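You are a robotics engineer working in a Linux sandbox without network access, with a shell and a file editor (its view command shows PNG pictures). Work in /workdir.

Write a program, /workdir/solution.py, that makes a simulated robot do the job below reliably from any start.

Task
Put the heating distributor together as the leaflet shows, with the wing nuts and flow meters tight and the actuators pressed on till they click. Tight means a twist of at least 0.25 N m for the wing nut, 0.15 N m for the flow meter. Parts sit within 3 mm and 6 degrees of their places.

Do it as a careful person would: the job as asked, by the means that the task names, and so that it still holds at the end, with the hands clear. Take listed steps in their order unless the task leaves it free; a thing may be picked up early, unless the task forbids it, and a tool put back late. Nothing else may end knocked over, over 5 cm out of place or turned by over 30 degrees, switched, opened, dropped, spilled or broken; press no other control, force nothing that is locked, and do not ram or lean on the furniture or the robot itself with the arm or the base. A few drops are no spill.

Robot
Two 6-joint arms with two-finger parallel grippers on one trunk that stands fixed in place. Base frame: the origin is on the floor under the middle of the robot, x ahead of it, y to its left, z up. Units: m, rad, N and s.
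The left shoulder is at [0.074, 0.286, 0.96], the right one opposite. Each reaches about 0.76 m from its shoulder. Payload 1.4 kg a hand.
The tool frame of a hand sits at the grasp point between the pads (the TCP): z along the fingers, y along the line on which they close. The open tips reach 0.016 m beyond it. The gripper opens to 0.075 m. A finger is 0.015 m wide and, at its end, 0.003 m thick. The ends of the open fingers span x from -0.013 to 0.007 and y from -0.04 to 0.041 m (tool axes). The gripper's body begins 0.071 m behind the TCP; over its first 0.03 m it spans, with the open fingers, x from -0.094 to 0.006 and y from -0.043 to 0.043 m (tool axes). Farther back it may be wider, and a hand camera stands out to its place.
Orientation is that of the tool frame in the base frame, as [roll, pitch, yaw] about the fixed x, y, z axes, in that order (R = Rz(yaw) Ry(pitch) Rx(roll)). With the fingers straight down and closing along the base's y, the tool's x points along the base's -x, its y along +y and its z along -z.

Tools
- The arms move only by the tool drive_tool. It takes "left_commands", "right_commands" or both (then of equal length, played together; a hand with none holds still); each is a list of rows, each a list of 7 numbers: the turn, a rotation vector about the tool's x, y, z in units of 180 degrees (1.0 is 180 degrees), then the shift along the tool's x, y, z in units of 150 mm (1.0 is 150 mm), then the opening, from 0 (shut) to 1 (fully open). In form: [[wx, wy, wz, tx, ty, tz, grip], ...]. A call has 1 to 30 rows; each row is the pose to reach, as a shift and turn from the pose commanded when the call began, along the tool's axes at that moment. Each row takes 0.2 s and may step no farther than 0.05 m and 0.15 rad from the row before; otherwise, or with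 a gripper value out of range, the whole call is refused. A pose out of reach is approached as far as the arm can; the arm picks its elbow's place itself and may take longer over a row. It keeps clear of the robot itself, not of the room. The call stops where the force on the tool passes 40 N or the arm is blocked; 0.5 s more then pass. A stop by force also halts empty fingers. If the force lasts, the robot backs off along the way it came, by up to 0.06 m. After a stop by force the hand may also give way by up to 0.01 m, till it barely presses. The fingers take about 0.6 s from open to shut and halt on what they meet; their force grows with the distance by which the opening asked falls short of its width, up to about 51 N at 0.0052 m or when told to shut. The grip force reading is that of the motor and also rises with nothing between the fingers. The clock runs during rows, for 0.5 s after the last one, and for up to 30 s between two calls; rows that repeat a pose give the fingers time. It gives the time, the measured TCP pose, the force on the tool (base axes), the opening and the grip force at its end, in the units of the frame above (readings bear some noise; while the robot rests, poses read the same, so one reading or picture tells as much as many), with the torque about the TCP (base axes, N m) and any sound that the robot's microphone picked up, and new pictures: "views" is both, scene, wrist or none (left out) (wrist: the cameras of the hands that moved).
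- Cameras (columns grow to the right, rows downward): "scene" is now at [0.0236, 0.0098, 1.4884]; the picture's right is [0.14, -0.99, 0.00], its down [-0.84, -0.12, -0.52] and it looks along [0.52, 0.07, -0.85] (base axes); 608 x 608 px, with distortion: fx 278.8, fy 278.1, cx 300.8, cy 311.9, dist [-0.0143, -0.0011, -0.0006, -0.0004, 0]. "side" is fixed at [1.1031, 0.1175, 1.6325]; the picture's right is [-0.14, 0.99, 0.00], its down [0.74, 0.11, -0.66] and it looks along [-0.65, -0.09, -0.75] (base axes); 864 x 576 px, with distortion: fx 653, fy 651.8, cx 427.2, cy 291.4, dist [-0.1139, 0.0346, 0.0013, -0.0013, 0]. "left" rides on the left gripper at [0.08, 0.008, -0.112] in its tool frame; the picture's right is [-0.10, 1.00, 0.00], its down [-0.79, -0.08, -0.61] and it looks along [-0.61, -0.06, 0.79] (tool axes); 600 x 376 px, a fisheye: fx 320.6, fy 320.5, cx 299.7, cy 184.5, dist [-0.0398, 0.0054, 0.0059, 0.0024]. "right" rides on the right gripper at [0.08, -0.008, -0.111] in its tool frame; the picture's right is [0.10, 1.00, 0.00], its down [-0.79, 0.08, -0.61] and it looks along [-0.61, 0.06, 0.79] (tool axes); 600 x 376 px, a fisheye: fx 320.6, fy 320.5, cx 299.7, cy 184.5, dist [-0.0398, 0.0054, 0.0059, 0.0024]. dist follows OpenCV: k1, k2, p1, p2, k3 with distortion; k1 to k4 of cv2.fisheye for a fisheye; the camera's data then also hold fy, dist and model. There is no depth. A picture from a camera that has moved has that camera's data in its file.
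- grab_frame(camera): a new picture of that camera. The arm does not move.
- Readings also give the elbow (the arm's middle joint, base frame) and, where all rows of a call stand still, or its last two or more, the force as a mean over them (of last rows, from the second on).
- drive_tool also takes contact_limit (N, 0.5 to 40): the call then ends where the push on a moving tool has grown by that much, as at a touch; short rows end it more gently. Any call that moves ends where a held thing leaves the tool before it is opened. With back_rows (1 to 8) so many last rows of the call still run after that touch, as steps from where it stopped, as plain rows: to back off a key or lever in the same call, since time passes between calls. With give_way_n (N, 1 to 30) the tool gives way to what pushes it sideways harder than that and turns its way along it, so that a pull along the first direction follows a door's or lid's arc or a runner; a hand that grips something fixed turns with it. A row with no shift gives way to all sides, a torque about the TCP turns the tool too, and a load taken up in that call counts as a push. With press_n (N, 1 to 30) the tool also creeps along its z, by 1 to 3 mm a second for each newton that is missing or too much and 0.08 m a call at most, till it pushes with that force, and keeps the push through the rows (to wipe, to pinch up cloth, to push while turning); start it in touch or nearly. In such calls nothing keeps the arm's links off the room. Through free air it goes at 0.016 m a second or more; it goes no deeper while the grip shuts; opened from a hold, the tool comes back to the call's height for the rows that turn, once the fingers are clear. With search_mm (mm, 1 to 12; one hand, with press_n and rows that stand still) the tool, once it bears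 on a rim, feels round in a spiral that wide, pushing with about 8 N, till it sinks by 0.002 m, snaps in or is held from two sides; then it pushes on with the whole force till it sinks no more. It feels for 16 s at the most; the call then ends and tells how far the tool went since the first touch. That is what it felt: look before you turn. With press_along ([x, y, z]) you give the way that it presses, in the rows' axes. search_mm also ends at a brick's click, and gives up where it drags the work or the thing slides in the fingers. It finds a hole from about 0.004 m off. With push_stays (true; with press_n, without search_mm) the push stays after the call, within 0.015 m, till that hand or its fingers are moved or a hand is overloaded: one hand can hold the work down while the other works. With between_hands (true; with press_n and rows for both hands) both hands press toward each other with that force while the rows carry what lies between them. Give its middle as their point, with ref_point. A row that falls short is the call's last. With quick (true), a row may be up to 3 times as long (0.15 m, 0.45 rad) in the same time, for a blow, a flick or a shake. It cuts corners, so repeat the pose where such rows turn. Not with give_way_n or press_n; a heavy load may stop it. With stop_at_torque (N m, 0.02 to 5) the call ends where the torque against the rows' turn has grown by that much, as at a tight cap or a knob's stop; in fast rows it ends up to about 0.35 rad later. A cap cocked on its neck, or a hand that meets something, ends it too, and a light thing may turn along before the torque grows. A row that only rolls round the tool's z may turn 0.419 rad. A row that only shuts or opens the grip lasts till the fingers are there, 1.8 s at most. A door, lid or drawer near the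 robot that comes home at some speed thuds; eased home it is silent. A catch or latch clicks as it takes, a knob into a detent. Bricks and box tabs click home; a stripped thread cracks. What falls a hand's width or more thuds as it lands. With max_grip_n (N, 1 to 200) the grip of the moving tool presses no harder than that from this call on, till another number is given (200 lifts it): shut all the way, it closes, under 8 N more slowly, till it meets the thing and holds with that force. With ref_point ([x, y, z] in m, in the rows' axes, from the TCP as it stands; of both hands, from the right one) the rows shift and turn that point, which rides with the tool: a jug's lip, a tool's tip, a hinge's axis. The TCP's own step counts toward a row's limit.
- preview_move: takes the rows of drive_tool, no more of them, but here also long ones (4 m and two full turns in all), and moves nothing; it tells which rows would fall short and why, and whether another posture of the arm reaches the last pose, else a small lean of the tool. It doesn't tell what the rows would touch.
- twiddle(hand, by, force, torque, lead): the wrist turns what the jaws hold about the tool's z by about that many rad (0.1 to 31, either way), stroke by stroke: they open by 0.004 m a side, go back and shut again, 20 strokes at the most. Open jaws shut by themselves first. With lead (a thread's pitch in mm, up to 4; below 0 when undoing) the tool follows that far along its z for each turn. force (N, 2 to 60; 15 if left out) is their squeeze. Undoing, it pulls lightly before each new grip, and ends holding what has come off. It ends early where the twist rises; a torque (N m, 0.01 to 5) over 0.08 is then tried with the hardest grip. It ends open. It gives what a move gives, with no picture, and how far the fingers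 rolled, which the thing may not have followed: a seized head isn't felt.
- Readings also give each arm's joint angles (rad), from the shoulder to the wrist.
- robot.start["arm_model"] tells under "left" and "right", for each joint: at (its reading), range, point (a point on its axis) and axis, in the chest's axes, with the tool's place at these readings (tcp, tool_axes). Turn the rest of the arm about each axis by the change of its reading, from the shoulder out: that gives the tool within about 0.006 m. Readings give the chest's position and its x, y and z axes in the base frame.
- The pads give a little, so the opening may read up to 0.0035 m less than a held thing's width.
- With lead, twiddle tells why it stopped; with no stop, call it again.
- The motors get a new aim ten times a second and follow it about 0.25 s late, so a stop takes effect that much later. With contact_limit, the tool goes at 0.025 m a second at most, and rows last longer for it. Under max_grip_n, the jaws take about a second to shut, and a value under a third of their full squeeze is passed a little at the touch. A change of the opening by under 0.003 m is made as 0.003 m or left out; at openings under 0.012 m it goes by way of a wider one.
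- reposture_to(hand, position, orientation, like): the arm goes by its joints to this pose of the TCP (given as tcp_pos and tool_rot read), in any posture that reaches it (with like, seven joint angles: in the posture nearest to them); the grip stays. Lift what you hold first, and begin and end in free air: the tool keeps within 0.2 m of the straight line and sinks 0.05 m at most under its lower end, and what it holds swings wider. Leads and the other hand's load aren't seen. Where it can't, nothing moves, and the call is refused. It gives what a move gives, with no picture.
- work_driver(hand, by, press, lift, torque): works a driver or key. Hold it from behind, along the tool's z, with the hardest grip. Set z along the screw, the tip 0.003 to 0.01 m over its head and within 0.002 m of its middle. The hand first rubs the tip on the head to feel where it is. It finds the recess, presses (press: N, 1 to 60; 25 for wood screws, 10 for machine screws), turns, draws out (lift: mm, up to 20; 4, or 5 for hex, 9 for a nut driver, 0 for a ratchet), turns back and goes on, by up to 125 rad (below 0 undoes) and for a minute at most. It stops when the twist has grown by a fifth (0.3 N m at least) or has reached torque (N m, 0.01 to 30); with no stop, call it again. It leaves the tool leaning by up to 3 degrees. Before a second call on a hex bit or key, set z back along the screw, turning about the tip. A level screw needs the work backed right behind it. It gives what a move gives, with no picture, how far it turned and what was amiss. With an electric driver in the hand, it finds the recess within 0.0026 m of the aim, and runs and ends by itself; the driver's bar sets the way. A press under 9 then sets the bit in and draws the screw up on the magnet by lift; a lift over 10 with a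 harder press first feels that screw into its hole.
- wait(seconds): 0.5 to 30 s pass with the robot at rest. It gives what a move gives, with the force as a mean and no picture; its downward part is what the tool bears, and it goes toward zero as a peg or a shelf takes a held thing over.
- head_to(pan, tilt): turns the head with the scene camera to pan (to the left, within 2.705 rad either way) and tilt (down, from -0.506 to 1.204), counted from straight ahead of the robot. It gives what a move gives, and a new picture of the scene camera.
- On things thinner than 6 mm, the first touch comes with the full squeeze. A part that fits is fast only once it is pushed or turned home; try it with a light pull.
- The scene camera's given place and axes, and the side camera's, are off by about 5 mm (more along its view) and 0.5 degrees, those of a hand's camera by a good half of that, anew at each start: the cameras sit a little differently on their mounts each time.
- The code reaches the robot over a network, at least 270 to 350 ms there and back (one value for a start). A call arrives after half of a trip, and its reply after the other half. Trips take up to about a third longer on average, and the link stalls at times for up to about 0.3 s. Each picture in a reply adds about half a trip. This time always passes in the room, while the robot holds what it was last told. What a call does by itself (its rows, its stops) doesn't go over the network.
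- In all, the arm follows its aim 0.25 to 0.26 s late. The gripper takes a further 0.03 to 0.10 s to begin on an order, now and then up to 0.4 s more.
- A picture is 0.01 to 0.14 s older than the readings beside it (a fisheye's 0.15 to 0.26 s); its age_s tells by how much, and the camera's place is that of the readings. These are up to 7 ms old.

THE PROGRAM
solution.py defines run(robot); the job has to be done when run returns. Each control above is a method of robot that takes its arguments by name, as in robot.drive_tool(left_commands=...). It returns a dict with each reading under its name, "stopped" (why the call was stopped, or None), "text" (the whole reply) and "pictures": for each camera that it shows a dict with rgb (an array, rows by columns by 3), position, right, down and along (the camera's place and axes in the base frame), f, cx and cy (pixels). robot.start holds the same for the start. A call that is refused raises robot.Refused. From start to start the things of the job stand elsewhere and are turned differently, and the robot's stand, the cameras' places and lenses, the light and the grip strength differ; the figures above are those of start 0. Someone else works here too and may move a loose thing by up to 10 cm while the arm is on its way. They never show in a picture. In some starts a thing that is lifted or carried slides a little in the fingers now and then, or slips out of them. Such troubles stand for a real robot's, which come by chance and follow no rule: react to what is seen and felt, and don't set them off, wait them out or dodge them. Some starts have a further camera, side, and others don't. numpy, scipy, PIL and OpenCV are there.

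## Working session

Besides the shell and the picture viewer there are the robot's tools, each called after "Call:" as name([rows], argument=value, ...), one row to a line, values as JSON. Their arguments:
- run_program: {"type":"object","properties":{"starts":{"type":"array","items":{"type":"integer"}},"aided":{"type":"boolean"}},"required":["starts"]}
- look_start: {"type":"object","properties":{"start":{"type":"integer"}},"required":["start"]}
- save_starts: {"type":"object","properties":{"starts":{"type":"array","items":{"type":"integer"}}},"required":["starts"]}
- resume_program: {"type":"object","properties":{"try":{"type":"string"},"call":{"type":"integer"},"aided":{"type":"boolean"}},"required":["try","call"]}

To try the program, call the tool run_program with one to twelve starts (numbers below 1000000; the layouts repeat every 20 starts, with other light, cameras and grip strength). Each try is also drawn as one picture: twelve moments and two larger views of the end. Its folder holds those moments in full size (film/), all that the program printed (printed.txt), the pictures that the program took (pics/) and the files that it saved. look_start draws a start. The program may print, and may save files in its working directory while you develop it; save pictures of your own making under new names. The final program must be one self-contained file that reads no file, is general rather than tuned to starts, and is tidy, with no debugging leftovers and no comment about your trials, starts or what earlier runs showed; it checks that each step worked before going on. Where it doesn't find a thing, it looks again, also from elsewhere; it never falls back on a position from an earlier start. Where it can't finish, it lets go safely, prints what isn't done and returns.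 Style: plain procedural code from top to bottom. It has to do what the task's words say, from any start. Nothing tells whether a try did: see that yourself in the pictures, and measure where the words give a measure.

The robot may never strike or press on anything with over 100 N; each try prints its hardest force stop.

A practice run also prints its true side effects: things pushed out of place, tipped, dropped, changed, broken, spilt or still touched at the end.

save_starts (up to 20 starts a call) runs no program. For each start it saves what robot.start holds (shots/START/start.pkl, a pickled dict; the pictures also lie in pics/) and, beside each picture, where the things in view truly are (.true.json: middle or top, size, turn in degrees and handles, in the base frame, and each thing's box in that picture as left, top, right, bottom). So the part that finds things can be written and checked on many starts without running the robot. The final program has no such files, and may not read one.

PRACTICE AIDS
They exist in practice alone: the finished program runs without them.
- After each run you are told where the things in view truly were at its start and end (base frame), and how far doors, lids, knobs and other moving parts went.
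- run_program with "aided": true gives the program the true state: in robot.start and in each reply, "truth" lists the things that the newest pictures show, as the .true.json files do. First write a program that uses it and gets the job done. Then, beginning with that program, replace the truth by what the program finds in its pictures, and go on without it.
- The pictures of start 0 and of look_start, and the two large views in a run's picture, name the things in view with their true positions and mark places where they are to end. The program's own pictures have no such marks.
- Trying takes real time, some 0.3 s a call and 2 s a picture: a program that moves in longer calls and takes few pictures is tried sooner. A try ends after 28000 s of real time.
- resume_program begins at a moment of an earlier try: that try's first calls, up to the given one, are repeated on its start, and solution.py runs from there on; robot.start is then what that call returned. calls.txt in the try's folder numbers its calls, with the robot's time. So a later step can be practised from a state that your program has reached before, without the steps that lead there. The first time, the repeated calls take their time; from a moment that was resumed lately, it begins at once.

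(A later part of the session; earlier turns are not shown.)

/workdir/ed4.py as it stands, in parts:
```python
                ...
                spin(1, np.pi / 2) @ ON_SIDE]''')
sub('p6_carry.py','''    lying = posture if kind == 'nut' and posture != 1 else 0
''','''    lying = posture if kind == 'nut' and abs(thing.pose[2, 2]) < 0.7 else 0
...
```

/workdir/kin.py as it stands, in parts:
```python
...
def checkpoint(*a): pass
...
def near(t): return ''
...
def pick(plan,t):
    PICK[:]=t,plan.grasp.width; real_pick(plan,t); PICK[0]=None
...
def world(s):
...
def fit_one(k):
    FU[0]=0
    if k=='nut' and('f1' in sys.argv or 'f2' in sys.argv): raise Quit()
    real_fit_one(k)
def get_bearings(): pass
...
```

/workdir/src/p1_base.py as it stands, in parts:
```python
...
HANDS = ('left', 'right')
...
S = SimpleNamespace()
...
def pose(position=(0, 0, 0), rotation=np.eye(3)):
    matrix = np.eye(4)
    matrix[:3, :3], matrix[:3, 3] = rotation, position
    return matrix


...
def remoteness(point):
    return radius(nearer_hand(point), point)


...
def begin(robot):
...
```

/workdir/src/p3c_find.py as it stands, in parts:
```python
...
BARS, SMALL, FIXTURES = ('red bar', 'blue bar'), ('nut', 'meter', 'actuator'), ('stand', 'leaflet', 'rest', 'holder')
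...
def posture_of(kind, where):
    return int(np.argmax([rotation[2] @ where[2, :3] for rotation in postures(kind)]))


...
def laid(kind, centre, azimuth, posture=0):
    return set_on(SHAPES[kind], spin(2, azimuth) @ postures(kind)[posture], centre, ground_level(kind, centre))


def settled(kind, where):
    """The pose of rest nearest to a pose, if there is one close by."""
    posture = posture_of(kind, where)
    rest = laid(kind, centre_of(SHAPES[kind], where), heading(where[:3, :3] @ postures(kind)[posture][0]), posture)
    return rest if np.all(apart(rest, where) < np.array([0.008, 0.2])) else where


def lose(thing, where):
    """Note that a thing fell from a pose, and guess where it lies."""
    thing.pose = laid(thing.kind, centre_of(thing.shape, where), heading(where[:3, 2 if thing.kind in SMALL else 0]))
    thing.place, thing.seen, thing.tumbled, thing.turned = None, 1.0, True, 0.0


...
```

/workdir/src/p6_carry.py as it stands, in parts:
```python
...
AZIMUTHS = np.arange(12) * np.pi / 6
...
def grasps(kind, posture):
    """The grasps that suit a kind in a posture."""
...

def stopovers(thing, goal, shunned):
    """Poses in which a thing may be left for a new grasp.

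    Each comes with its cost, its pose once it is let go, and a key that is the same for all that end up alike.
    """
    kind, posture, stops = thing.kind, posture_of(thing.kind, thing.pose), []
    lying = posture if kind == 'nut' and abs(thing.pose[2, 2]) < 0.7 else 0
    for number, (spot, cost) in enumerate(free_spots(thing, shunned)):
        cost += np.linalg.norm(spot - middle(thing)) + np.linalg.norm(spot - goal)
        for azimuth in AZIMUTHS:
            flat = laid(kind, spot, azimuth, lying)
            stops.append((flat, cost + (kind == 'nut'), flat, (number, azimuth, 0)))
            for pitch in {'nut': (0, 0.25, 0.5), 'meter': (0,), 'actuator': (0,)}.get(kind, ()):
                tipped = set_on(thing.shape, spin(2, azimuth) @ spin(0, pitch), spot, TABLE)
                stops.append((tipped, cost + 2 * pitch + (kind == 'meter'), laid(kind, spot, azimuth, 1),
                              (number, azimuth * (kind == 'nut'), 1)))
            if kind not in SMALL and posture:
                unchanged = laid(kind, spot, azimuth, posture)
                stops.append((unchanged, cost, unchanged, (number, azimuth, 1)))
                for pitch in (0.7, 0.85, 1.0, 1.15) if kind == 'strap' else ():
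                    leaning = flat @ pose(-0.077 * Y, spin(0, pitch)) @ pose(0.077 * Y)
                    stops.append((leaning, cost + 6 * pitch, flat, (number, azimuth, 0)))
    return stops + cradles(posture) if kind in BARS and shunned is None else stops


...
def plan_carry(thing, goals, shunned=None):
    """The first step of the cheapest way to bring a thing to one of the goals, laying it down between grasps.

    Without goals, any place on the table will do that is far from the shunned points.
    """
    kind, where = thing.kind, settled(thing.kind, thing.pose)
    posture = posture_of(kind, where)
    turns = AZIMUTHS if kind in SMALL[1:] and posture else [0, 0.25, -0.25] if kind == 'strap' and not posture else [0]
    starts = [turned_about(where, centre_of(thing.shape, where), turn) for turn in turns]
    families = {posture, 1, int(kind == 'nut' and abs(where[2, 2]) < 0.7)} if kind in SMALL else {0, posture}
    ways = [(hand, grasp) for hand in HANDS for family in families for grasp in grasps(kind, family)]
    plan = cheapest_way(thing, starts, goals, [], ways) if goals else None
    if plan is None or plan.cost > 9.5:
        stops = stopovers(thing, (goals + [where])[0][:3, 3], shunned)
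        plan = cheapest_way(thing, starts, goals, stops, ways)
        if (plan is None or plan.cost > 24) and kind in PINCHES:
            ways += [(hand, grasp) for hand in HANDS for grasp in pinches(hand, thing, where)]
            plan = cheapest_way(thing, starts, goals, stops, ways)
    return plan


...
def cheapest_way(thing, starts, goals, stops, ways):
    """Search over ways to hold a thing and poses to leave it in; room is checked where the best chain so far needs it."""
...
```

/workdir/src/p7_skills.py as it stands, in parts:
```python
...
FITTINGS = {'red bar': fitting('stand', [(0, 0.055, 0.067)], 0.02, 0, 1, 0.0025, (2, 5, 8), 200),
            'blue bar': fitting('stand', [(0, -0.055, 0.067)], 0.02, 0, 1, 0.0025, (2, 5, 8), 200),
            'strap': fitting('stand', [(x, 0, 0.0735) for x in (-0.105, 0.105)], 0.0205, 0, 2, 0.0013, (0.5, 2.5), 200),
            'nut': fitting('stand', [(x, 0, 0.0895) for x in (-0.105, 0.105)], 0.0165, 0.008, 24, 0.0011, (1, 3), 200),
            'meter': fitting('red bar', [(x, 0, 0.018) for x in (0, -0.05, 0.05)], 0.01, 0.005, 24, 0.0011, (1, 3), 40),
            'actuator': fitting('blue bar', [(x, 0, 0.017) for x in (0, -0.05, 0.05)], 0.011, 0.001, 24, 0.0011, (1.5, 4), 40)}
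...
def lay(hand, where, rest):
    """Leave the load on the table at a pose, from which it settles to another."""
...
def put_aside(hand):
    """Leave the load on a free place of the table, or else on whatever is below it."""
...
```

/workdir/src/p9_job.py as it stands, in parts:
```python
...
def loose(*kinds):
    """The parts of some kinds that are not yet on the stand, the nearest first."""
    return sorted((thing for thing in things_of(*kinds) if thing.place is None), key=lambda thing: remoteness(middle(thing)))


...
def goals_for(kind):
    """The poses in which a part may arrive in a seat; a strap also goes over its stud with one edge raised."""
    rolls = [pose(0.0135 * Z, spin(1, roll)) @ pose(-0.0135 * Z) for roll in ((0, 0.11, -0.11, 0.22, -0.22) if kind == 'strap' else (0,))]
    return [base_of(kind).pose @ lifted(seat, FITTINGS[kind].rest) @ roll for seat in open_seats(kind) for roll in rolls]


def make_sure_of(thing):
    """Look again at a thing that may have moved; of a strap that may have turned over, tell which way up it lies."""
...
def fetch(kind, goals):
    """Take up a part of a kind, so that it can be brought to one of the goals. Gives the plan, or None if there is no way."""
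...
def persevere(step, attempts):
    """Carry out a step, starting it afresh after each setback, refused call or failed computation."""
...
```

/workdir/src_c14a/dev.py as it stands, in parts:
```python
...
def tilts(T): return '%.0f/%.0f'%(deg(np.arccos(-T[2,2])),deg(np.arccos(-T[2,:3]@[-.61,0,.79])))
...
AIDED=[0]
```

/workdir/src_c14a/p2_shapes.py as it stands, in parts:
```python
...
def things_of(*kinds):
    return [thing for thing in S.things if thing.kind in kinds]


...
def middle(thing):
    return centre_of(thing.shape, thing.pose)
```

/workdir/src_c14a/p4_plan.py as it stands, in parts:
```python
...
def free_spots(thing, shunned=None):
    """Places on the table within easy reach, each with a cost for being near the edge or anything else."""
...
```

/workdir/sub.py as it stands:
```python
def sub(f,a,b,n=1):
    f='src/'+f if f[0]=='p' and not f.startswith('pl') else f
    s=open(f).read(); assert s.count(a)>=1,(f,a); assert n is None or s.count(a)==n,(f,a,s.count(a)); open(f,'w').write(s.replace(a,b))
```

Call:
run_program(starts=[612,615,632,635], aided=true)

```text
start 612: the program ran to its end; ended at 369 s after 152 calls; force stops 0; side effects: none; picture: runs/056_start612/film.png
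truly, at the start (base frame, m): distributor stand middle [0.494, 0.139, 0.793], turned 1.0 degrees; red flow bar middle [0.466, 0.466, 0.788], turned 0.0 degrees; blue return bar middle [0.528, 0.618, 0.76], turned -130.0 degrees; clamp strap middle [0.505, 0.273, 0.747], turned -95.0 degrees; clamp strap middle [0.504, 0.387, 0.747], turned -103.0 degrees; wing nut middle [0.308, 0.261, 0.748], turned -114.0 degrees; wing nut middle [0.326, -0.094, 0.748], turned 8.0 degrees; flow meter middle [0.342, -0.187, 0.753], turned 140.0 degrees; valve actuator middle [0.547, -0.066, 0.76], turned -106.0 degrees; flow meter middle [0.529, -0.236, 0.753], turned -13.0 degrees; valve actuator middle [0.302, 0.147, 0.76], turned -28.0 degrees; flow meter middle [0.515, -0.133, 0.753], turned 105.0 degrees; valve actuator middle [0.634, -0.1, 0.76], turned -75.0 degrees; thumb screw middle [0.35, -0.471, 0.762], turned -90.0 degrees; thumb screw middle [0.35, -0.429, 0.762], turned -90.0 degrees; thumb screw middle [0.35, -0.387, 0.762], turned -90.0 degrees
truly, at the end (base frame, m): distributor stand middle [0.494, 0.139, 0.793], turned 1.0 degrees; red flow bar middle [0.466, 0.466, 0.788], turned 0.0 degrees; blue return bar middle [0.528, 0.618, 0.76], turned -130.0 degrees; clamp strap middle [0.505, 0.273, 0.747], turned -95.0 degrees; clamp strap middle [0.504, 0.387, 0.747], turned -103.0 degrees; wing nut middle [0.336, 0.339, 0.751], turned -89.0 degrees; wing nut middle [0.326, -0.094, 0.748], turned 8.0 degrees; flow meter middle [0.342, -0.187, 0.753], turned 140.0 degrees; valve actuator middle [0.547, -0.066, 0.76], turned -106.0 degrees; flow meter middle [0.529, -0.236, 0.753], turned -13.0 degrees; valve actuator middle [0.302, 0.147, 0.76], turned -28.0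 degrees; flow meter middle [0.515, -0.133, 0.753], turned 105.0 degrees; valve actuator middle [0.634, -0.1, 0.76], turned -75.0 degrees; bar rest middle [0.483, 0.51, 0.76], turned 0.0 degrees; thumb screw middle [0.35, -0.471, 0.762], turned -90.0 degrees; thumb screw middle [0.35, -0.429, 0.762], turned -90.0 degrees

start 615: the program ran to its end; ended at 338 s after 131 calls; force stops 0; side effects: none; picture: runs/056_start615/film.png
truly, at the start (base frame, m): distributor stand middle [0.594, 0.155, 0.793], turned -107.0 degrees; red flow bar middle [0.508, 0.393, 0.788], turned -13.0 degrees; blue return bar middle [0.609, 0.513, 0.765], turned 16.0 degrees; clamp strap middle [0.397, 0.23, 0.747], turned 6.0 degrees; clamp strap middle [0.43, 0.015, 0.747], turned 0.0 degrees; wing nut middle [0.378, 0.047, 0.748], turned 76.0 degrees; wing nut middle [0.38, -0.202, 0.748], turned 153.0 degrees; flow meter middle [0.536, -0.059, 0.753], turned 58.0 degrees; valve actuator middle [0.443, -0.179, 0.76], turned 80.0 degrees; flow meter middle [0.493, -0.307, 0.753], turned 30.0 degrees; valve actuator middle [0.403, -0.303, 0.76], turned 18.0 degrees; flow meter middle [0.383, -0.061, 0.753], turned 62.0 degrees; valve actuator middle [0.691, -0.183, 0.76], turned 130.0 degrees; meter holder middle [0.524, -0.175, 0.751], turned -97.0 degrees; bar rest middle [0.535, 0.432, 0.76], turned -13.0 degrees; thumb screw middle [0.45, -0.445, 0.762], turned -90.0 degrees
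truly, at the end (base frame, m): distributor stand middle [0.594, 0.155, 0.793], turned -107.0 degrees; red flow bar middle [0.508, 0.393, 0.788], turned -13.0 degrees; blue return bar middle [0.609, 0.513, 0.765], turned 16.0 degrees; clamp strap middle [0.397, 0.23, 0.747], turned 6.0 degrees; clamp strap middle [0.43, 0.015, 0.747], turned 0.0 degrees; wing nut middle [0.378, 0.047, 0.748], turned 76.0 degrees; wing nut middle [0.459, 0.298, 0.751], turned -179.0 degrees; flow meter middle [0.536, -0.059, 0.753], turned 58.0 degrees; valve actuator middle [0.443, -0.179, 0.76], turned 80.0 degrees; flow meter middle [0.493, -0.307, 0.753], turned 30.0 degrees; valve actuator middle [0.403, -0.303, 0.76], turned 18.0 degrees; flow meter middle [0.383, -0.061, 0.753], turned 62.0 degrees; valve actuator middle [0.691, -0.183, 0.76], turned 130.0 degrees; bar rest middle [0.535, 0.432, 0.76], turned -13.0 degrees; thumb screw middle [0.45, -0.529, 0.762], turned -90.0 degrees; thumb screw middle [0.45, -0.571, 0.762], turned -90.0 degrees

start 632: the program ran to its end; ended at 301 s after 119 calls; force stops 0; side effects: none; picture: runs/056_start632/film.png
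truly, at the start (base frame, m): distributor stand middle [0.494, 0.139, 0.793], turned 1.0 degrees; red flow bar middle [0.466, 0.466, 0.788], turned 0.0 degrees; blue return bar middle [0.528, 0.618, 0.76], turned -130.0 degrees; clamp strap middle [0.505, 0.273, 0.747], turned -95.0 degrees; clamp strap middle [0.504, 0.387, 0.747], turned -103.0 degrees; wing nut middle [0.308, 0.261, 0.748], turned -114.0 degrees; wing nut middle [0.326, -0.094, 0.748], turned 8.0 degrees; flow meter middle [0.342, -0.187, 0.753], turned 140.0 degrees; valve actuator middle [0.547, -0.066, 0.76], turned -106.0 degrees; flow meter middle [0.529, -0.236, 0.753], turned -13.0 degrees; valve actuator middle [0.302, 0.147, 0.76], turned -28.0 degrees; flow meter middle [0.515, -0.133, 0.753], turned 105.0 degrees; valve actuator middle [0.634, -0.1, 0.76], turned -75.0 degrees; thumb screw middle [0.35, -0.471, 0.762], turned -90.0 degrees; thumb screw middle [0.35, -0.429, 0.762], turned -90.0 degrees; thumb screw middle [0.35, -0.387, 0.762], turned -90.0 degrees
truly, at the end (base frame, m): distributor stand middle [0.494, 0.139, 0.793], turned 1.0 degrees; red flow bar middle [0.466, 0.466, 0.788], turned 0.0 degrees; blue return bar middle [0.528, 0.618, 0.76], turned -130.0 degrees; clamp strap middle [0.505, 0.273, 0.747], turned -95.0 degrees; clamp strap middle [0.504, 0.387, 0.747], turned -103.0 degrees; wing nut middle [0.336, 0.297, 0.751], turned 30.0 degrees; wing nut middle [0.326, -0.094, 0.748], turned 8.0 degrees; flow meter middle [0.342, -0.187, 0.753], turned 140.0 degrees; valve actuator middle [0.547, -0.066, 0.76], turned -106.0 degrees; flow meter middle [0.529, -0.236, 0.753], turned -13.0 degrees; valve actuator middle [0.302, 0.147, 0.76], turned -28.0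 degrees; flow meter middle [0.515, -0.133, 0.753], turned 105.0 degrees; valve actuator middle [0.634, -0.1, 0.76], turned -75.0 degrees; bar rest middle [0.483, 0.51, 0.76], turned 0.0 degrees; thumb screw middle [0.35, -0.471, 0.762], turned -90.0 degrees; blanking plug middle [0.35, -0.527, 0.748], turned -90.0 degrees

start 635: the program ran to its end; ended at 286 s after 106 calls; force stops 0; side effects: none; picture: runs/056_start635/film.png
truly, at the start (base frame, m): distributor stand middle [0.594, 0.155, 0.793], turned -107.0 degrees; red flow bar middle [0.508, 0.393, 0.788], turned -13.0 degrees; blue return bar middle [0.609, 0.513, 0.765], turned 16.0 degrees; clamp strap middle [0.397, 0.23, 0.747], turned 6.0 degrees; clamp strap middle [0.43, 0.015, 0.747], turned 0.0 degrees; wing nut middle [0.378, 0.047, 0.748], turned 76.0 degrees; wing nut middle [0.38, -0.202, 0.748], turned 153.0 degrees; flow meter middle [0.536, -0.059, 0.753], turned 58.0 degrees; valve actuator middle [0.443, -0.179, 0.76], turned 80.0 degrees; flow meter middle [0.493, -0.307, 0.753], turned 30.0 degrees; valve actuator middle [0.403, -0.303, 0.76], turned 18.0 degrees; flow meter middle [0.383, -0.061, 0.753], turned 62.0 degrees; valve actuator middle [0.691, -0.183, 0.76], turned 130.0 degrees; meter holder middle [0.524, -0.175, 0.751], turned -97.0 degrees; bar rest middle [0.535, 0.432, 0.76], turned -13.0 degrees; thumb screw middle [0.45, -0.445, 0.762], turned -90.0 degrees
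truly, at the end (base frame, m): distributor stand middle [0.594, 0.155, 0.793], turned -107.0 degrees; red flow bar middle [0.508, 0.393, 0.788], turned -13.0 degrees; blue return bar middle [0.609, 0.513, 0.765], turned 16.0 degrees; clamp strap middle [0.397, 0.23, 0.747], turned 6.0 degrees; clamp strap middle [0.43, 0.015, 0.747], turned 0.0 degrees; wing nut middle [0.378, 0.047, 0.748], turned 76.0 degrees; wing nut middle [0.458, 0.297, 0.751], turned -119.0 degrees; flow meter middle [0.536, -0.059, 0.753], turned 58.0 degrees; valve actuator middle [0.443, -0.179, 0.76], turned 80.0 degrees; flow meter middle [0.493, -0.307, 0.753], turned 30.0 degrees; valve actuator middle [0.403, -0.303, 0.76], turned 18.0 degrees; flow meter middle [0.383, -0.061, 0.753], turned 62.0 degrees; valve actuator middle [0.691, -0.183, 0.76], turned 130.0 degrees; bar rest middle [0.535, 0.432, 0.76], turned -13.0 degrees; thumb screw middle [0.45, -0.529, 0.762], turned -90.0 degrees; thumb screw middle [0.45, -0.571, 0.762], turned -90.0 degrees
```

```bash
cd /workdir; cat kin.txt | head -50; for s in 612 615 632 635; do echo == $s; awk '/checkpoint cal/{f=1} f' runs/056_start$s/log.txt | grep -E "UPSIDE|FETCH|SETBACK|GAVE|plan|laid|closed|locate nut|OFF|RESYNC" | cut -c1-190 | head -32; done
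```

```text
== 612
[60 t167] SETBACK 'NoneType' object has no attribute 'hand' EXC Traceback (most recent call last):
    plan=fetch('blue bar',goals_for('blue bar')); say('FETCHED',plan and plan.steps,near(S.arm[plan.hand].load)); put_aside(plan.hand)
[62 t171] SETBACK 'NoneType' object has no attribute 'hand' EXC Traceback (most recent call last):
    plan=fetch('blue bar',goals_for('blue bar')); say('FETCHED',plan and plan.steps,near(S.arm[plan.hand].load)); put_aside(plan.hand)
[64 t173] SETBACK 'NoneType' object has no attribute 'hand' EXC Traceback (most recent call last):
    plan=fetch('blue bar',goals_for('blue bar')); say('FETCHED',plan and plan.steps,near(S.arm[plan.hand].load)); put_aside(plan.hand)
[64 t173] GAVE UP 'NoneType' object has no attribute 'hand'
[64 t173] UPSIDE None
[64 t173] SETBACK 'NoneType' object has no attribute 'hand' EXC Traceback (most recent call last):
    pick(plan,nut); lay(plan.hand,plan.goal,plan.rest); lose(nut,nut.pose); make_sure_of(nut); say('UPSIDE seen',posture_of('nut',nut.pose),near(nut))
    hand, grasp, arm = plan.hand, plan.grasp, S.arm[plan.hand]
[64 t173] UPSIDE None
[64 t173] SETBACK 'NoneType' object has no attribute 'hand' EXC Traceback (most recent call last):
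    pick(plan,nut); lay(plan.hand,plan.goal,plan.rest); lose(nut,nut.pose); make_sure_of(nut); say('UPSIDE seen',posture_of('nut',nut.pose),near(nut))
    hand, grasp, arm = plan.hand, plan.grasp, S.arm[plan.hand]
[64 t173] UPSIDE None
[64 t173] SETBACK 'NoneType' object has no attribute 'hand' EXC Traceback (most recent call last):
    pick(plan,nut); lay(plan.hand,plan.goal,plan.rest); lose(nut,nut.pose); make_sure_of(nut); say('UPSIDE seen',posture_of('nut',nut.pose),near(nut))
    hand, grasp, arm = plan.hand, plan.grasp, S.arm[plan.hand]
[64 t173] GAVE UP 'NoneType' object has no attribute 'hand'
[64 t173] plan nut left 3  0.041 [-0.  9. 16.]  10/48 -> 10/48 [0.34   0.2894 0.7483] 14.7
[83 t209] closed 0.0411 8.3 ([-0.8, 1.0, 0.5], [0.01, -0.06, -0.03])
[90 t226] laid ([0.336, 0.307, 0.747], -177.0, 118)
[92 t232] locate nut 0.70 0.76 79 2 [-4.1  8.   3.6] mm [-27.5  -0.9   1.7] deg
[92 t232] plan nut left 3  0.041 [-0. 11.  9.]  15/53 -> 15/53 [0.3447 0.2919 0.7517] 18.7
[101 t256] closed 0.0413 6.3 ([0.1, -1.6, -0.3], [0.01, -0.02, 0.02])
[108 t271] laid ([0.335, 0.301, 0.747], -151.0, 118)
[110 t276] locate nut 0.83 0.67 97 2 [-4.8  1.  -0.8] mm [ 0.7 -1.3 -1.2] deg
[110 t276] plan nut left 2  0.041 [-0. 13. 16.]  50/88 -> 39/4 [0.3375 0.3356 0.744 ] 11.8
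[127 t310] closed 0.0405 10.6 ([0.4, -0.3, -1.9], [0.01, -0.02, 0.02])
[135 t330] laid ([0.33, 0.339, 0.751], 152.0, 0)
[138 t338] locate nut 0.62 0.61 71 1 [-9.4  0.2 -0.7] mm [-0.  -0.   3.3] deg
== 615
[62 t178] SETBACK 'NoneType' object has no attribute 'hand' EXC Traceback (most recent call last):
    plan=fetch('blue bar',goals_for('blue bar')); say('FETCHED',plan and plan.steps,near(S.arm[plan.hand].load)); put_aside(plan.hand)
[64 t180] SETBACK 'NoneType' object has no attribute 'hand' EXC Traceback (most recent call last):
    plan=fetch('blue bar',goals_for('blue bar')); say('FETCHED',plan and plan.steps,near(S.arm[plan.hand].load)); put_aside(plan.hand)
[66 t183] SETBACK 'NoneType' object has no attribute 'hand' EXC Traceback (most recent call last):
    plan=fetch('blue bar',goals_for('blue bar')); say('FETCHED',plan and plan.steps,near(S.arm[plan.hand].load)); put_aside(plan.hand)
[66 t183] GAVE UP 'NoneType' object has no attribute 'hand'
[66 t183] UPSIDE None
[66 t183] SETBACK 'NoneType' object has no attribute 'hand' EXC Traceback (most recent call last):
    pick(plan,nut); lay(plan.hand,plan.goal,plan.rest); lose(nut,nut.pose); make_sure_of(nut); say('UPSIDE seen',posture_of('nut',nut.pose),near(nut))
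    hand, grasp, arm = plan.hand, plan.grasp, S.arm[plan.hand]
[66 t183] UPSIDE None
[66 t183] SETBACK 'NoneType' object has no attribute 'hand' EXC Traceback (most recent call last):
    pick(plan,nut); lay(plan.hand,plan.goal,plan.rest); lose(nut,nut.pose); make_sure_of(nut); say('UPSIDE seen',posture_of('nut',nut.pose),near(nut))
    hand, grasp, arm = plan.hand, plan.grasp, S.arm[plan.hand]
[66 t183] UPSIDE None
[66 t183] SETBACK 'NoneType' object has no attribute 'hand' EXC Traceback (most recent call last):
    pick(plan,nut); lay(plan.hand,plan.goal,plan.rest); lose(nut,nut.pose); make_sure_of(nut); say('UPSIDE seen',posture_of('nut',nut.pose),near(nut))
    hand, grasp, arm = plan.hand, plan.grasp, S.arm[plan.hand]
[66 t183] GAVE UP 'NoneType' object has no attribute 'hand'
[66 t183] plan nut right 3  0.041 [0. 9. 9.]  35/73 -> 35/73 [ 0.43   -0.1106  0.7483] 20.0
[81 t221] closed 0.041 9.4 ([0.9, 0.4, 0.0], [-0.04, -0.1, 0.01])
[88 t238] laid ([0.429, -0.107, 0.748], 174.0, 90)
[90 t243] locate nut 0.76 0.79 84 3 [-3.1 -6.9 -0.2] mm [ 0.4 17.2 -5.8] deg
[90 t243] plan nut left 2  0.041 [ 3.  9. 20.]  36/73 -> 28/14 [0.4625 0.2956 0.744 ] 11.9
[106 t281] closed 0.0402 8.1 ([2.6, -1.3, 0.4], [0.02, 0.01, -0.01])
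[107 t284] OFF left [-1.6  1.1 -6.2] mm [ 0.4  0.4 -0.1] deg
[108 t285] RESYNC left -> [-1.6  1.6 -6.1] mm [0.5 0.5 0. ] deg False ['fetch', 'pick', 'shift']
[114 t301] laid ([0.464, 0.291, 0.751], -148.0, 0)
[116 t306] locate nut 0.73 0.63 83 1 [ 4.1 -7.9  0.4] mm [-0.2 -0.   2. ] deg
[116 t306] plan nut left 1  0.016 [ 5. -0. 18.]  35/73 -> 35/73 [0.6241 0.2547 0.8375] 5.7
[123 t321] closed 0.0158 51.2 ([-0.2, -0.7, 0.0], [-0.02, -0.06, 0.0])
== 632
[62 t173] SETBACK 'NoneType' object has no attribute 'hand' EXC Traceback (most recent call last):
    plan=fetch('blue bar',goals_for('blue bar')); say('FETCHED',plan and plan.steps,near(S.arm[plan.hand].load)); put_aside(plan.hand)
[64 t176] SETBACK 'NoneType' object has no attribute 'hand' EXC Traceback (most recent call last):
    plan=fetch('blue bar',goals_for('blue bar')); say('FETCHED',plan and plan.steps,near(S.arm[plan.hand].load)); put_aside(plan.hand)
[66 t179] SETBACK 'NoneType' object has no attribute 'hand' EXC Traceback (most recent call last):
    plan=fetch('blue bar',goals_for('blue bar')); say('FETCHED',plan and plan.steps,near(S.arm[plan.hand].load)); put_aside(plan.hand)
[66 t179] GAVE UP 'NoneType' object has no attribute 'hand'
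[66 t179] UPSIDE None
[66 t179] SETBACK 'NoneType' object has no attribute 'hand' EXC Traceback (most recent call last):
    pick(plan,nut); lay(plan.hand,plan.goal,plan.rest); lose(nut,nut.pose); make_sure_of(nut); say('UPSIDE seen',posture_of('nut',nut.pose),near(nut))
    hand, grasp, arm = plan.hand, plan.grasp, S.arm[plan.hand]
[66 t179] UPSIDE None
[66 t179] SETBACK 'NoneType' object has no attribute 'hand' EXC Traceback (most recent call last):
    pick(plan,nut); lay(plan.hand,plan.goal,plan.rest); lose(nut,nut.pose); make_sure_of(nut); say('UPSIDE seen',posture_of('nut',nut.pose),near(nut))
    hand, grasp, arm = plan.hand, plan.grasp, S.arm[plan.hand]
[66 t179] UPSIDE None
[66 t179] SETBACK 'NoneType' object has no attribute 'hand' EXC Traceback (most recent call last):
    pick(plan,nut); lay(plan.hand,plan.goal,plan.rest); lose(nut,nut.pose); make_sure_of(nut); say('UPSIDE seen',posture_of('nut',nut.pose),near(nut))
    hand, grasp, arm = plan.hand, plan.grasp, S.arm[plan.hand]
[66 t179] GAVE UP 'NoneType' object has no attribute 'hand'
[66 t179] plan nut left 3  0.041 [-0.  9. 16.]  10/48 -> 10/48 [0.3453 0.2908 0.7483] 14.9
[74 t200] closed 0.0414 4.9 ([1.6, -0.4, 1.5], [0.03, 0.0, 0.0])
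[81 t215] laid ([0.339, 0.302, 0.748], -147.0, 90)
[83 t220] locate nut 0.75 0.80 84 3 [0.4 2.6 0.4] mm [-9.  14.7  2.6] deg
[83 t220] plan nut left 2  0.041 [ 2.  7. 22.]  50/88 -> 27/13 [0.3413 0.3023 0.742 ] 9.8
[94 t244] closed 0.0401 11.7 ([-0.1, -0.7, -1.2], [0.04, -0.01, -0.01])
[99 t259] SETBACK the nut slipped from the fingers 
[103 t267] locate nut 0.11 -0.03 13 0 [-2.4 -3.  -0.2] mm [-0.   0.  -0.4] deg
[105 t274] locate nut 0.73 0.66 83 1 [-3.7 -5.4 -8.1] mm [-31.8  93.4 -71. ] deg
[105 t274] plan nut left 1  0.016 [-3.  0. 17.]  5/33 -> 5/33 [0.3896 0.1369 0.8375] 4.1
[111 t285] closed 0.0158 52.7 ([0.1, -0.5, 0.1], [0.0, -0.02, -0.01])
[113 t288] FETCHED 1 ([0.332, 0.301, 0.787], 62.0, 0)
== 635
[60 t177] SETBACK 'NoneType' object has no attribute 'hand' EXC Traceback (most recent call last):
    plan=fetch('blue bar',goals_for('blue bar')); say('FETCHED',plan and plan.steps,near(S.arm[plan.hand].load)); put_aside(plan.hand)
[62 t180] SETBACK 'NoneType' object has no attribute 'hand' EXC Traceback (most recent call last):
    plan=fetch('blue bar',goals_for('blue bar')); say('FETCHED',plan and plan.steps,near(S.arm[plan.hand].load)); put_aside(plan.hand)
[64 t183] SETBACK 'NoneType' object has no attribute 'hand' EXC Traceback (most recent call last):
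    plan=fetch('blue bar',goals_for('blue bar')); say('FETCHED',plan and plan.steps,near(S.arm[plan.hand].load)); put_aside(plan.hand)
[64 t183] GAVE UP 'NoneType' object has no attribute 'hand'
[64 t183] UPSIDE None
[64 t183] SETBACK 'NoneType' object has no attribute 'hand' EXC Traceback (most recent call last):
    pick(plan,nut); lay(plan.hand,plan.goal,plan.rest); lose(nut,nut.pose); make_sure_of(nut); say('UPSIDE seen',posture_of('nut',nut.pose),near(nut))
    hand, grasp, arm = plan.hand, plan.grasp, S.arm[plan.hand]
[64 t183] UPSIDE None
[64 t183] SETBACK 'NoneType' object has no attribute 'hand' EXC Traceback (most recent call last):
    pick(plan,nut); lay(plan.hand,plan.goal,plan.rest); lose(nut,nut.pose); make_sure_of(nut); say('UPSIDE seen',posture_of('nut',nut.pose),near(nut))
    hand, grasp, arm = plan.hand, plan.grasp, S.arm[plan.hand]
[64 t183] UPSIDE None
[64 t183] SETBACK 'NoneType' object has no attribute 'hand' EXC Traceback (most recent call last):
    pick(plan,nut); lay(plan.hand,plan.goal,plan.rest); lose(nut,nut.pose); make_sure_of(nut); say('UPSIDE seen',posture_of('nut',nut.pose),near(nut))
    hand, grasp, arm = plan.hand, plan.grasp, S.arm[plan.hand]
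[64 t183] GAVE UP 'NoneType' object has no attribute 'hand'
[64 t183] plan nut right 3  0.041 [0. 8. 9.]  40/78 -> 40/78 [ 0.43   -0.1106  0.7483] 19.3
[67 t202] OFF right [-4.5  0.1 -4.3] mm [0.3 1.  0.2] deg
[68 t203] RESYNC right -> [-4.2  0.1 -4.3] mm [0.3 1.  0.2] deg False ['pick', 'approach', 'travel']
[77 t218] closed 0.0409 10.7 ([-0.6, -0.2, 0.3], [-0.06, -0.07, -0.03])
[79 t223] SETBACK the nut slipped from the fingers 
[82 t230] locate nut 0.59 0.58 68 1 [ 1.1  3.8 -8.8] mm [ 80.  -41.4  -0.8] deg
[82 t230] plan nut left 1  0.016 [ 6. -0. 18.]  40/78 -> 40/78 [0.6241 0.2553 0.8375] 6.5
[96 t264] closed 0.0158 51.4 ([-0.7, 0.4, -0.3], [-0.04, -0.01, 0.02])
[97 t266] OFF left [ -1.9   3.2 -10. ] mm [ 1.1  0.6 -0. ] deg
[98 t268] RESYNC left -> [-1.8  3.3 -9.5] mm [1.2 0.5 0. ] deg False ['fetch', 'pick', 'shift']
[99 t268] FETCHED 1 ([0.376, -0.204, 0.776], 150.0, 1)
[106 t286] laid ([0.458, 0.297, 0.751], -119.0, 0)
```

```bash
cd /workdir && sleep 20; cat kin.txt | head -50; pgrep -af kin.py | head
```

```text
18554 timeout 560 python3 kin.py 0 2 4 6 8 10 12 14 16 18
18555 timeout 560 python3 kin.py 1 3 5 7 9 11 13 15 17 19
```

```bash
cd /workdir && cat > t_up.py <<'EOF'
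import sys
src=open('kin.py').read().split("if __name__=='__main__':")[0]; exec(src)
def say(*a): pass
rng=np.random.default_rng(int(sys.argv[1]))
print([(tilts(laid('nut',np.array([.4,0,0]),0,5)@g.tool)) for g in grasps('nut',5)])
for s in range(int(sys.argv[1]),20,4):
    world(s); st=things_of('stand')[0].pose; out=[]
    for k in BARS+('strap',):
        for t,seat in zip(things_of(k),FITTINGS[k].seats): t.place=pose(seat); t.pose=st@t.place
    for nut in things_of('nut'):
        for rep in range(2):
            nut.pose=laid('nut',middle(nut),rng.random()*6.3,5); p=plan_carry(nut,goals_for('nut'))
            out.append('%.2f:%s'%(remoteness(middle(nut)),p and '%d%s->p%d'%(p.steps,'r'*p.grasp.rough,posture_of('nut',p.rest))))
    print(s,*out,flush=True)
EOF
sleep 100; cat kin.txt | head -50; OMP_NUM_THREADS=1 timeout 400 python3 t_up.py 0 2>&1 | cut -c1-400 | head
```

```text
layout 0 {}
  [1 2s] aside strap left False [0.37 0.22 0.74]
  end 864 calls 37 s
layout 2 {}
  [1 2s] aside actuator left False [ 0.3738 -0.1     0.7601]
  [20 3s] aside nut right True [ 0.5747 -0.0692  0.7483]
  end 896 calls 42 s
layout 4 {}
  [1 3s] aside meter right True [ 0.61   -0.228   0.7531]
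  [17 5s] aside meter right True [ 0.564  -0.1277  0.7531]
  end 841 calls 41 s
layout 6 {'holder': 0}
  [1 4s] aside meter left True [0.368  0.02   0.7531]
  end 843 calls 39 s
layout 8 {}
  [32 3s] rake actuator [-89.8   6.6  -0. ] [-1.5  0.1 -3.4] mm [ 0.   0.4 -0. ] deg
  [46 5s] aside strap left False [0.43 0.18 0.74]
  [63 6s] aside actuator right False [ 0.52   -0.4863  0.7601]
  [80 8s] aside meter right True [ 0.522  -0.34    0.7531]
  end 889 calls 34 s
layout 10 {}
  [1 1s] aside meter left False [ 0.324  -0.1677  0.7531]
  [20 3s] aside actuator left True [ 0.5427 -0.0731  0.7601]
  end 853 calls 38 s
layout 12 {}
  [1 1s] aside nut left False [0.34   0.2894 0.7483]
  [18 1s] aside actuator left False [0.3137 0.38   0.7601]
  end 854 calls 41 s
layout 14 {'holder': 0}
  [1 1s] aside meter left False [ 0.398  -0.1     0.7531]
  end 868 calls 36 s
layout 16 {}
  [15 1s] rake nut [-82.3 -36.5  -0. ] [-1.8 -0.  -3.3] mm [-0.   0.5  0. ] deg
  [27 2s] aside meter left False [0.428  0.18   0.7531]
  end 887 calls 28 s
layout 18 {'holder': 0}
  end 839 calls 28 s
layout 1 {'holder': 0}
  end 810 calls 41 s
layout 3 {'holder': 0}
  [1 3s] aside meter right True [ 0.55   -0.052   0.7531]
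  end 855 calls 37 s
layout 5 {}
  [1 1s] aside meter left False [0.28   0.388  0.7531]
  [17 4s] aside meter left True [0.248  0.06   0.7531]
  [33 4s] aside nut left False [0.4547 0.0108 0.7483]
  [51 5s] aside strap left False [0.28 0.54 0.74]
  end 927 calls 51 s
layout 7 {}
  [14 2s] rake nut [-75.6 -48.8  -0. ] [-1.7  0.  -3.3] mm [0.  0.5 0. ] deg
Traceback (most recent call last):
  File "/workdir/t_up.py", line 5, in <module>
    print([(tilts(laid('nut',np.array([.4,0,0]),0,5)@g.tool)) for g in grasps('nut',5)])
                  ~~~~^^^^^^^^^^^^^^^^^^^^^^^^^^^^^^
  File "src/p3c_find.py", line 46, in laid
    return set_on(SHAPES[kind], spin(2, azimuth) @ postures(kind)[posture], centre, ground_level(kind, centre))
                                                                                    ~~~~~~~~~~~~^^^^^^^^^^^^^^
  File "src/p3c_find.py", line 34, in ground_level
    for thing in things_of(base) if kind not in FIXTURES else []:
                 ~~~~~~~~~^^^^^^
```

```bash
cd /workdir && grep -c "  end" kin.txt; grep -E "QUIT|EXC|SETBACK|HIT|WHY" kin.txt | head; sed -i 's/^print(\[(tilts/world(0); print([(tilts/' t_up.py; export OMP_NUM_THREADS=1; timeout 400 python3 t_up.py 0 > t1.txt 2>&1 &  timeout 400 python3 t_up.py 1 > t2.txt 2>&1; wait; cat t1.txt t2.txt | cut -c1-400 | head -14
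```

```text
19
['55/18', '55/18', '50/13', '50/13', '45/8', '45/8', '40/4', '40/4', '35/4', '35/4', '30/8', '30/8', '25/13', '25/13', '20/18', '20/18', '15/23', '15/23', '10/28', '10/28', '5/33', '5/33', '0/38', '0/38', '5/43', '5/43', '10/48', '10/48', '15/53', '15/53', '20/58', '20/58', '25/63', '25/63', '30/68', '30/68', '35/73', '35/73', '40/78', '40/78', '45/83', '45/83', '50/88', '50/88', '55/93', '55/93',
0 0.35:None 0.35:None 0.34:None 0.34:None
4 0.37:None 0.37:None 0.31:None 0.31:None
8 0.34:None 0.34:None 0.43:None 0.43:None
12 0.25:None 0.25:None 0.34:None 0.34:None
16 0.39:None 0.39:None 0.71:None 0.71:None
['55/18', '55/18', '50/13', '50/13', '45/8', '45/8', '40/4', '40/4', '35/4', '35/4', '30/8', '30/8', '25/13', '25/13', '20/18', '20/18', '15/23', '15/23', '10/28', '10/28', '5/33', '5/33', '0/38', '0/38', '5/43', '5/43', '10/48', '10/48', '15/53', '15/53', '20/58', '20/58', '25/63', '25/63', '30/68', '30/68', '35/73', '35/73', '40/78', '40/78', '45/83', '45/83', '50/88', '50/88', '55/93', '55/93',
1 0.25:None 0.25:None 0.42:None 0.42:None
5 0.43:None 0.43:None 0.46:None 0.46:None
9 0.33:None 0.33:None 0.58:None 0.58:None
13 0.41:None 0.41:None 0.29:None 0.29:None
17 0.34:None 0.34:None 0.39:None 0.39:None
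```

```bash
cd /workdir && cat > ed6.py <<'EOF'
exec(open('sub.py').read())
sub('p6_carry.py',"""    lying = posture if kind == 'nut' and abs(thing.pose[2, 2]) < 0.7 else 0
""","")
sub('p6_carry.py',"flat = laid(kind, spot, azimuth, lying)","flat = laid(kind, spot, azimuth, laid_down(kind, posture))")
sub('p6_carry.py',"""{posture, 1, int(kind == 'nut' and abs(where[2, 2]) < 0.7)} if kind in SMALL else {0, posture}""","""{posture, laid_down(kind, posture), int(kind in SMALL)}""")
sub('p6_carry.py',"""def stopovers(thing, goal, shunned):""","""def laid_down(kind, posture):
    \"\"\"The posture in which a thing is laid down flat; a wing nut that stands on its wings is tipped onto its hub.\"\"\"
    return {1: 0, 5: 2}.get(posture, posture) if kind == 'nut' else 0


def stopovers(thing, goal, shunned):""")
EOF
python3 ed6.py; tail -3 kin.txt; export OMP_NUM_THREADS=1; timeout 400 python3 t_up.py 0 > t1.txt 2>&1 &  timeout 400 python3 t_up.py 1 > t2.txt 2>&1; wait; cat t1.txt t2.txt | grep -v 55/18 | cut -c1-400 | head -14
```

```text
  end 862 calls 35 s
layout 19 {}
  [15 2s] rake actuator [-89.8   6.2  -0. ] [-1.6 -0.2 -3.4] mm [-0.1  0.5 -0. ] deg
0 0.35:3->p2 0.35:3->p2 0.34:None 0.34:None
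4 0.37:3->p2 0.37:3->p2 0.31:3->p2 0.31:3->p2
8 0.34:3->p2 0.34:3->p2 0.43:3->p2 0.43:3->p2
12 0.25:None 0.25:None 0.34:3->p2 0.34:3->p2
16 0.39:3->p2 0.39:3->p2 0.71:None 0.71:None
1 0.25:None 0.25:None 0.42:None 0.42:None
5 0.43:None 0.43:None 0.46:3->p2 0.46:3->p2
9 0.33:None 0.33:None 0.58:None 0.58:None
13 0.41:3->p2 0.41:3->p2 0.29:3->p2 0.29:None
17 0.34:3->p2 0.34:3->p2 0.39:3->p2 0.39:3->p2
```

```bash
cd /workdir && cat > ed6.py <<'EOF'
exec(open('sub.py').read())
sub('p6_carry.py',"""            if kind not in SMALL and posture:
                unchanged = laid(kind, spot, azimuth, posture)
                stops.append((unchanged, cost, unchanged, (number, azimuth, 1)))
""","""            if posture not in (laid_down(kind, posture), int(kind in SMALL)):
                unchanged = laid(kind, spot, azimuth, posture)
                stops.append((unchanged, cost + (kind in SMALL), unchanged, (number, azimuth, 2)))
""")
EOF
python3 ed6.py; export OMP_NUM_THREADS=1; timeout 400 python3 t_up.py 1 > t1.txt 2>&1 &  timeout 400 python3 kin.py 19 > t2.txt 2>&1; wait; cat t1.txt | grep -v 55/18 | cut -c1-400 | head -14; tail -2 t2.txt | cut -c1-150
cat > exp_x.py <<'EOF'
def main(robot):
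    global cradles
    AIDED[0]=1
    begin(robot); get_bearings(); checkpoint('cal')
    def upside():
        nut=loose('nut')[0]
        for _ in range(4):
            make_sure_of(nut); where=settled('nut',nut.pose); stops=[]; po=posture_of('nut',where)
            if po==5: break
            to=5 if po==2 else 0 if po==1 else 2
            for n,(spot,cost) in enumerate(free_spots(nut)):
                for az in AZIMUTHS:
                    up=laid('nut',spot,az,to); stops.append((up,cost,up,(n,az,5)))
            plan=cheapest_way(nut,[where],[],stops,[(h,g) for h in HANDS for f in {po,to} for g in grasps('nut',f)])
            say('UPSIDE',po,to,plan and plan.cost)
            pick(plan,nut); lay(plan.hand,plan.goal,plan.rest)
        lose(nut,nut.pose); make_sure_of(nut); say('UPSIDE seen',posture_of('nut',nut.pose),near(nut))
    def right():
        plan=fetch('nut',goals_for('nut')); say('FETCHED',plan and plan.steps,near(S.arm[plan.hand].load)); put_aside(plan.hand)
    real=cradles
    def blue():
        global cradles
        cradles=lambda p:[c for c in real(p) if c[0][2,2]<np.cos(.65)]
        plan=fetch('blue bar',goals_for('blue bar')); cradles=real; say('FETCHED',plan and plan.steps,near(S.arm[plan.hand].load)); put_aside(plan.hand)
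    for step in (upside,right,clear_the_way,lambda:fit_one('red bar'),blue):
        try: persevere(step,3)
        except Setback as e: say('GAVE UP',e)
EOF
python3 build.py exp_x.py
```

```text
1 0.25:4->p5 0.25:4->p5 0.42:4->p5 0.42:4->p5
5 0.43:4->p5 0.43:4r->p5 0.46:3->p2 0.46:3->p2
9 0.33:4->p5 0.33:4->p5 0.58:4r->p5 0.58:4->p5
13 0.41:3->p2 0.41:3->p2 0.29:3->p2 0.29:4->p5
17 0.34:3->p2 0.34:3->p2 0.39:3->p2 0.39:3->p2
  [849 35s] plan actuator left 1  0.04 [-0.  4. 39.]  55/93 -> 35/4 [0.535 0.16  0.825] 4.3
  end 875 calls 36 s
```

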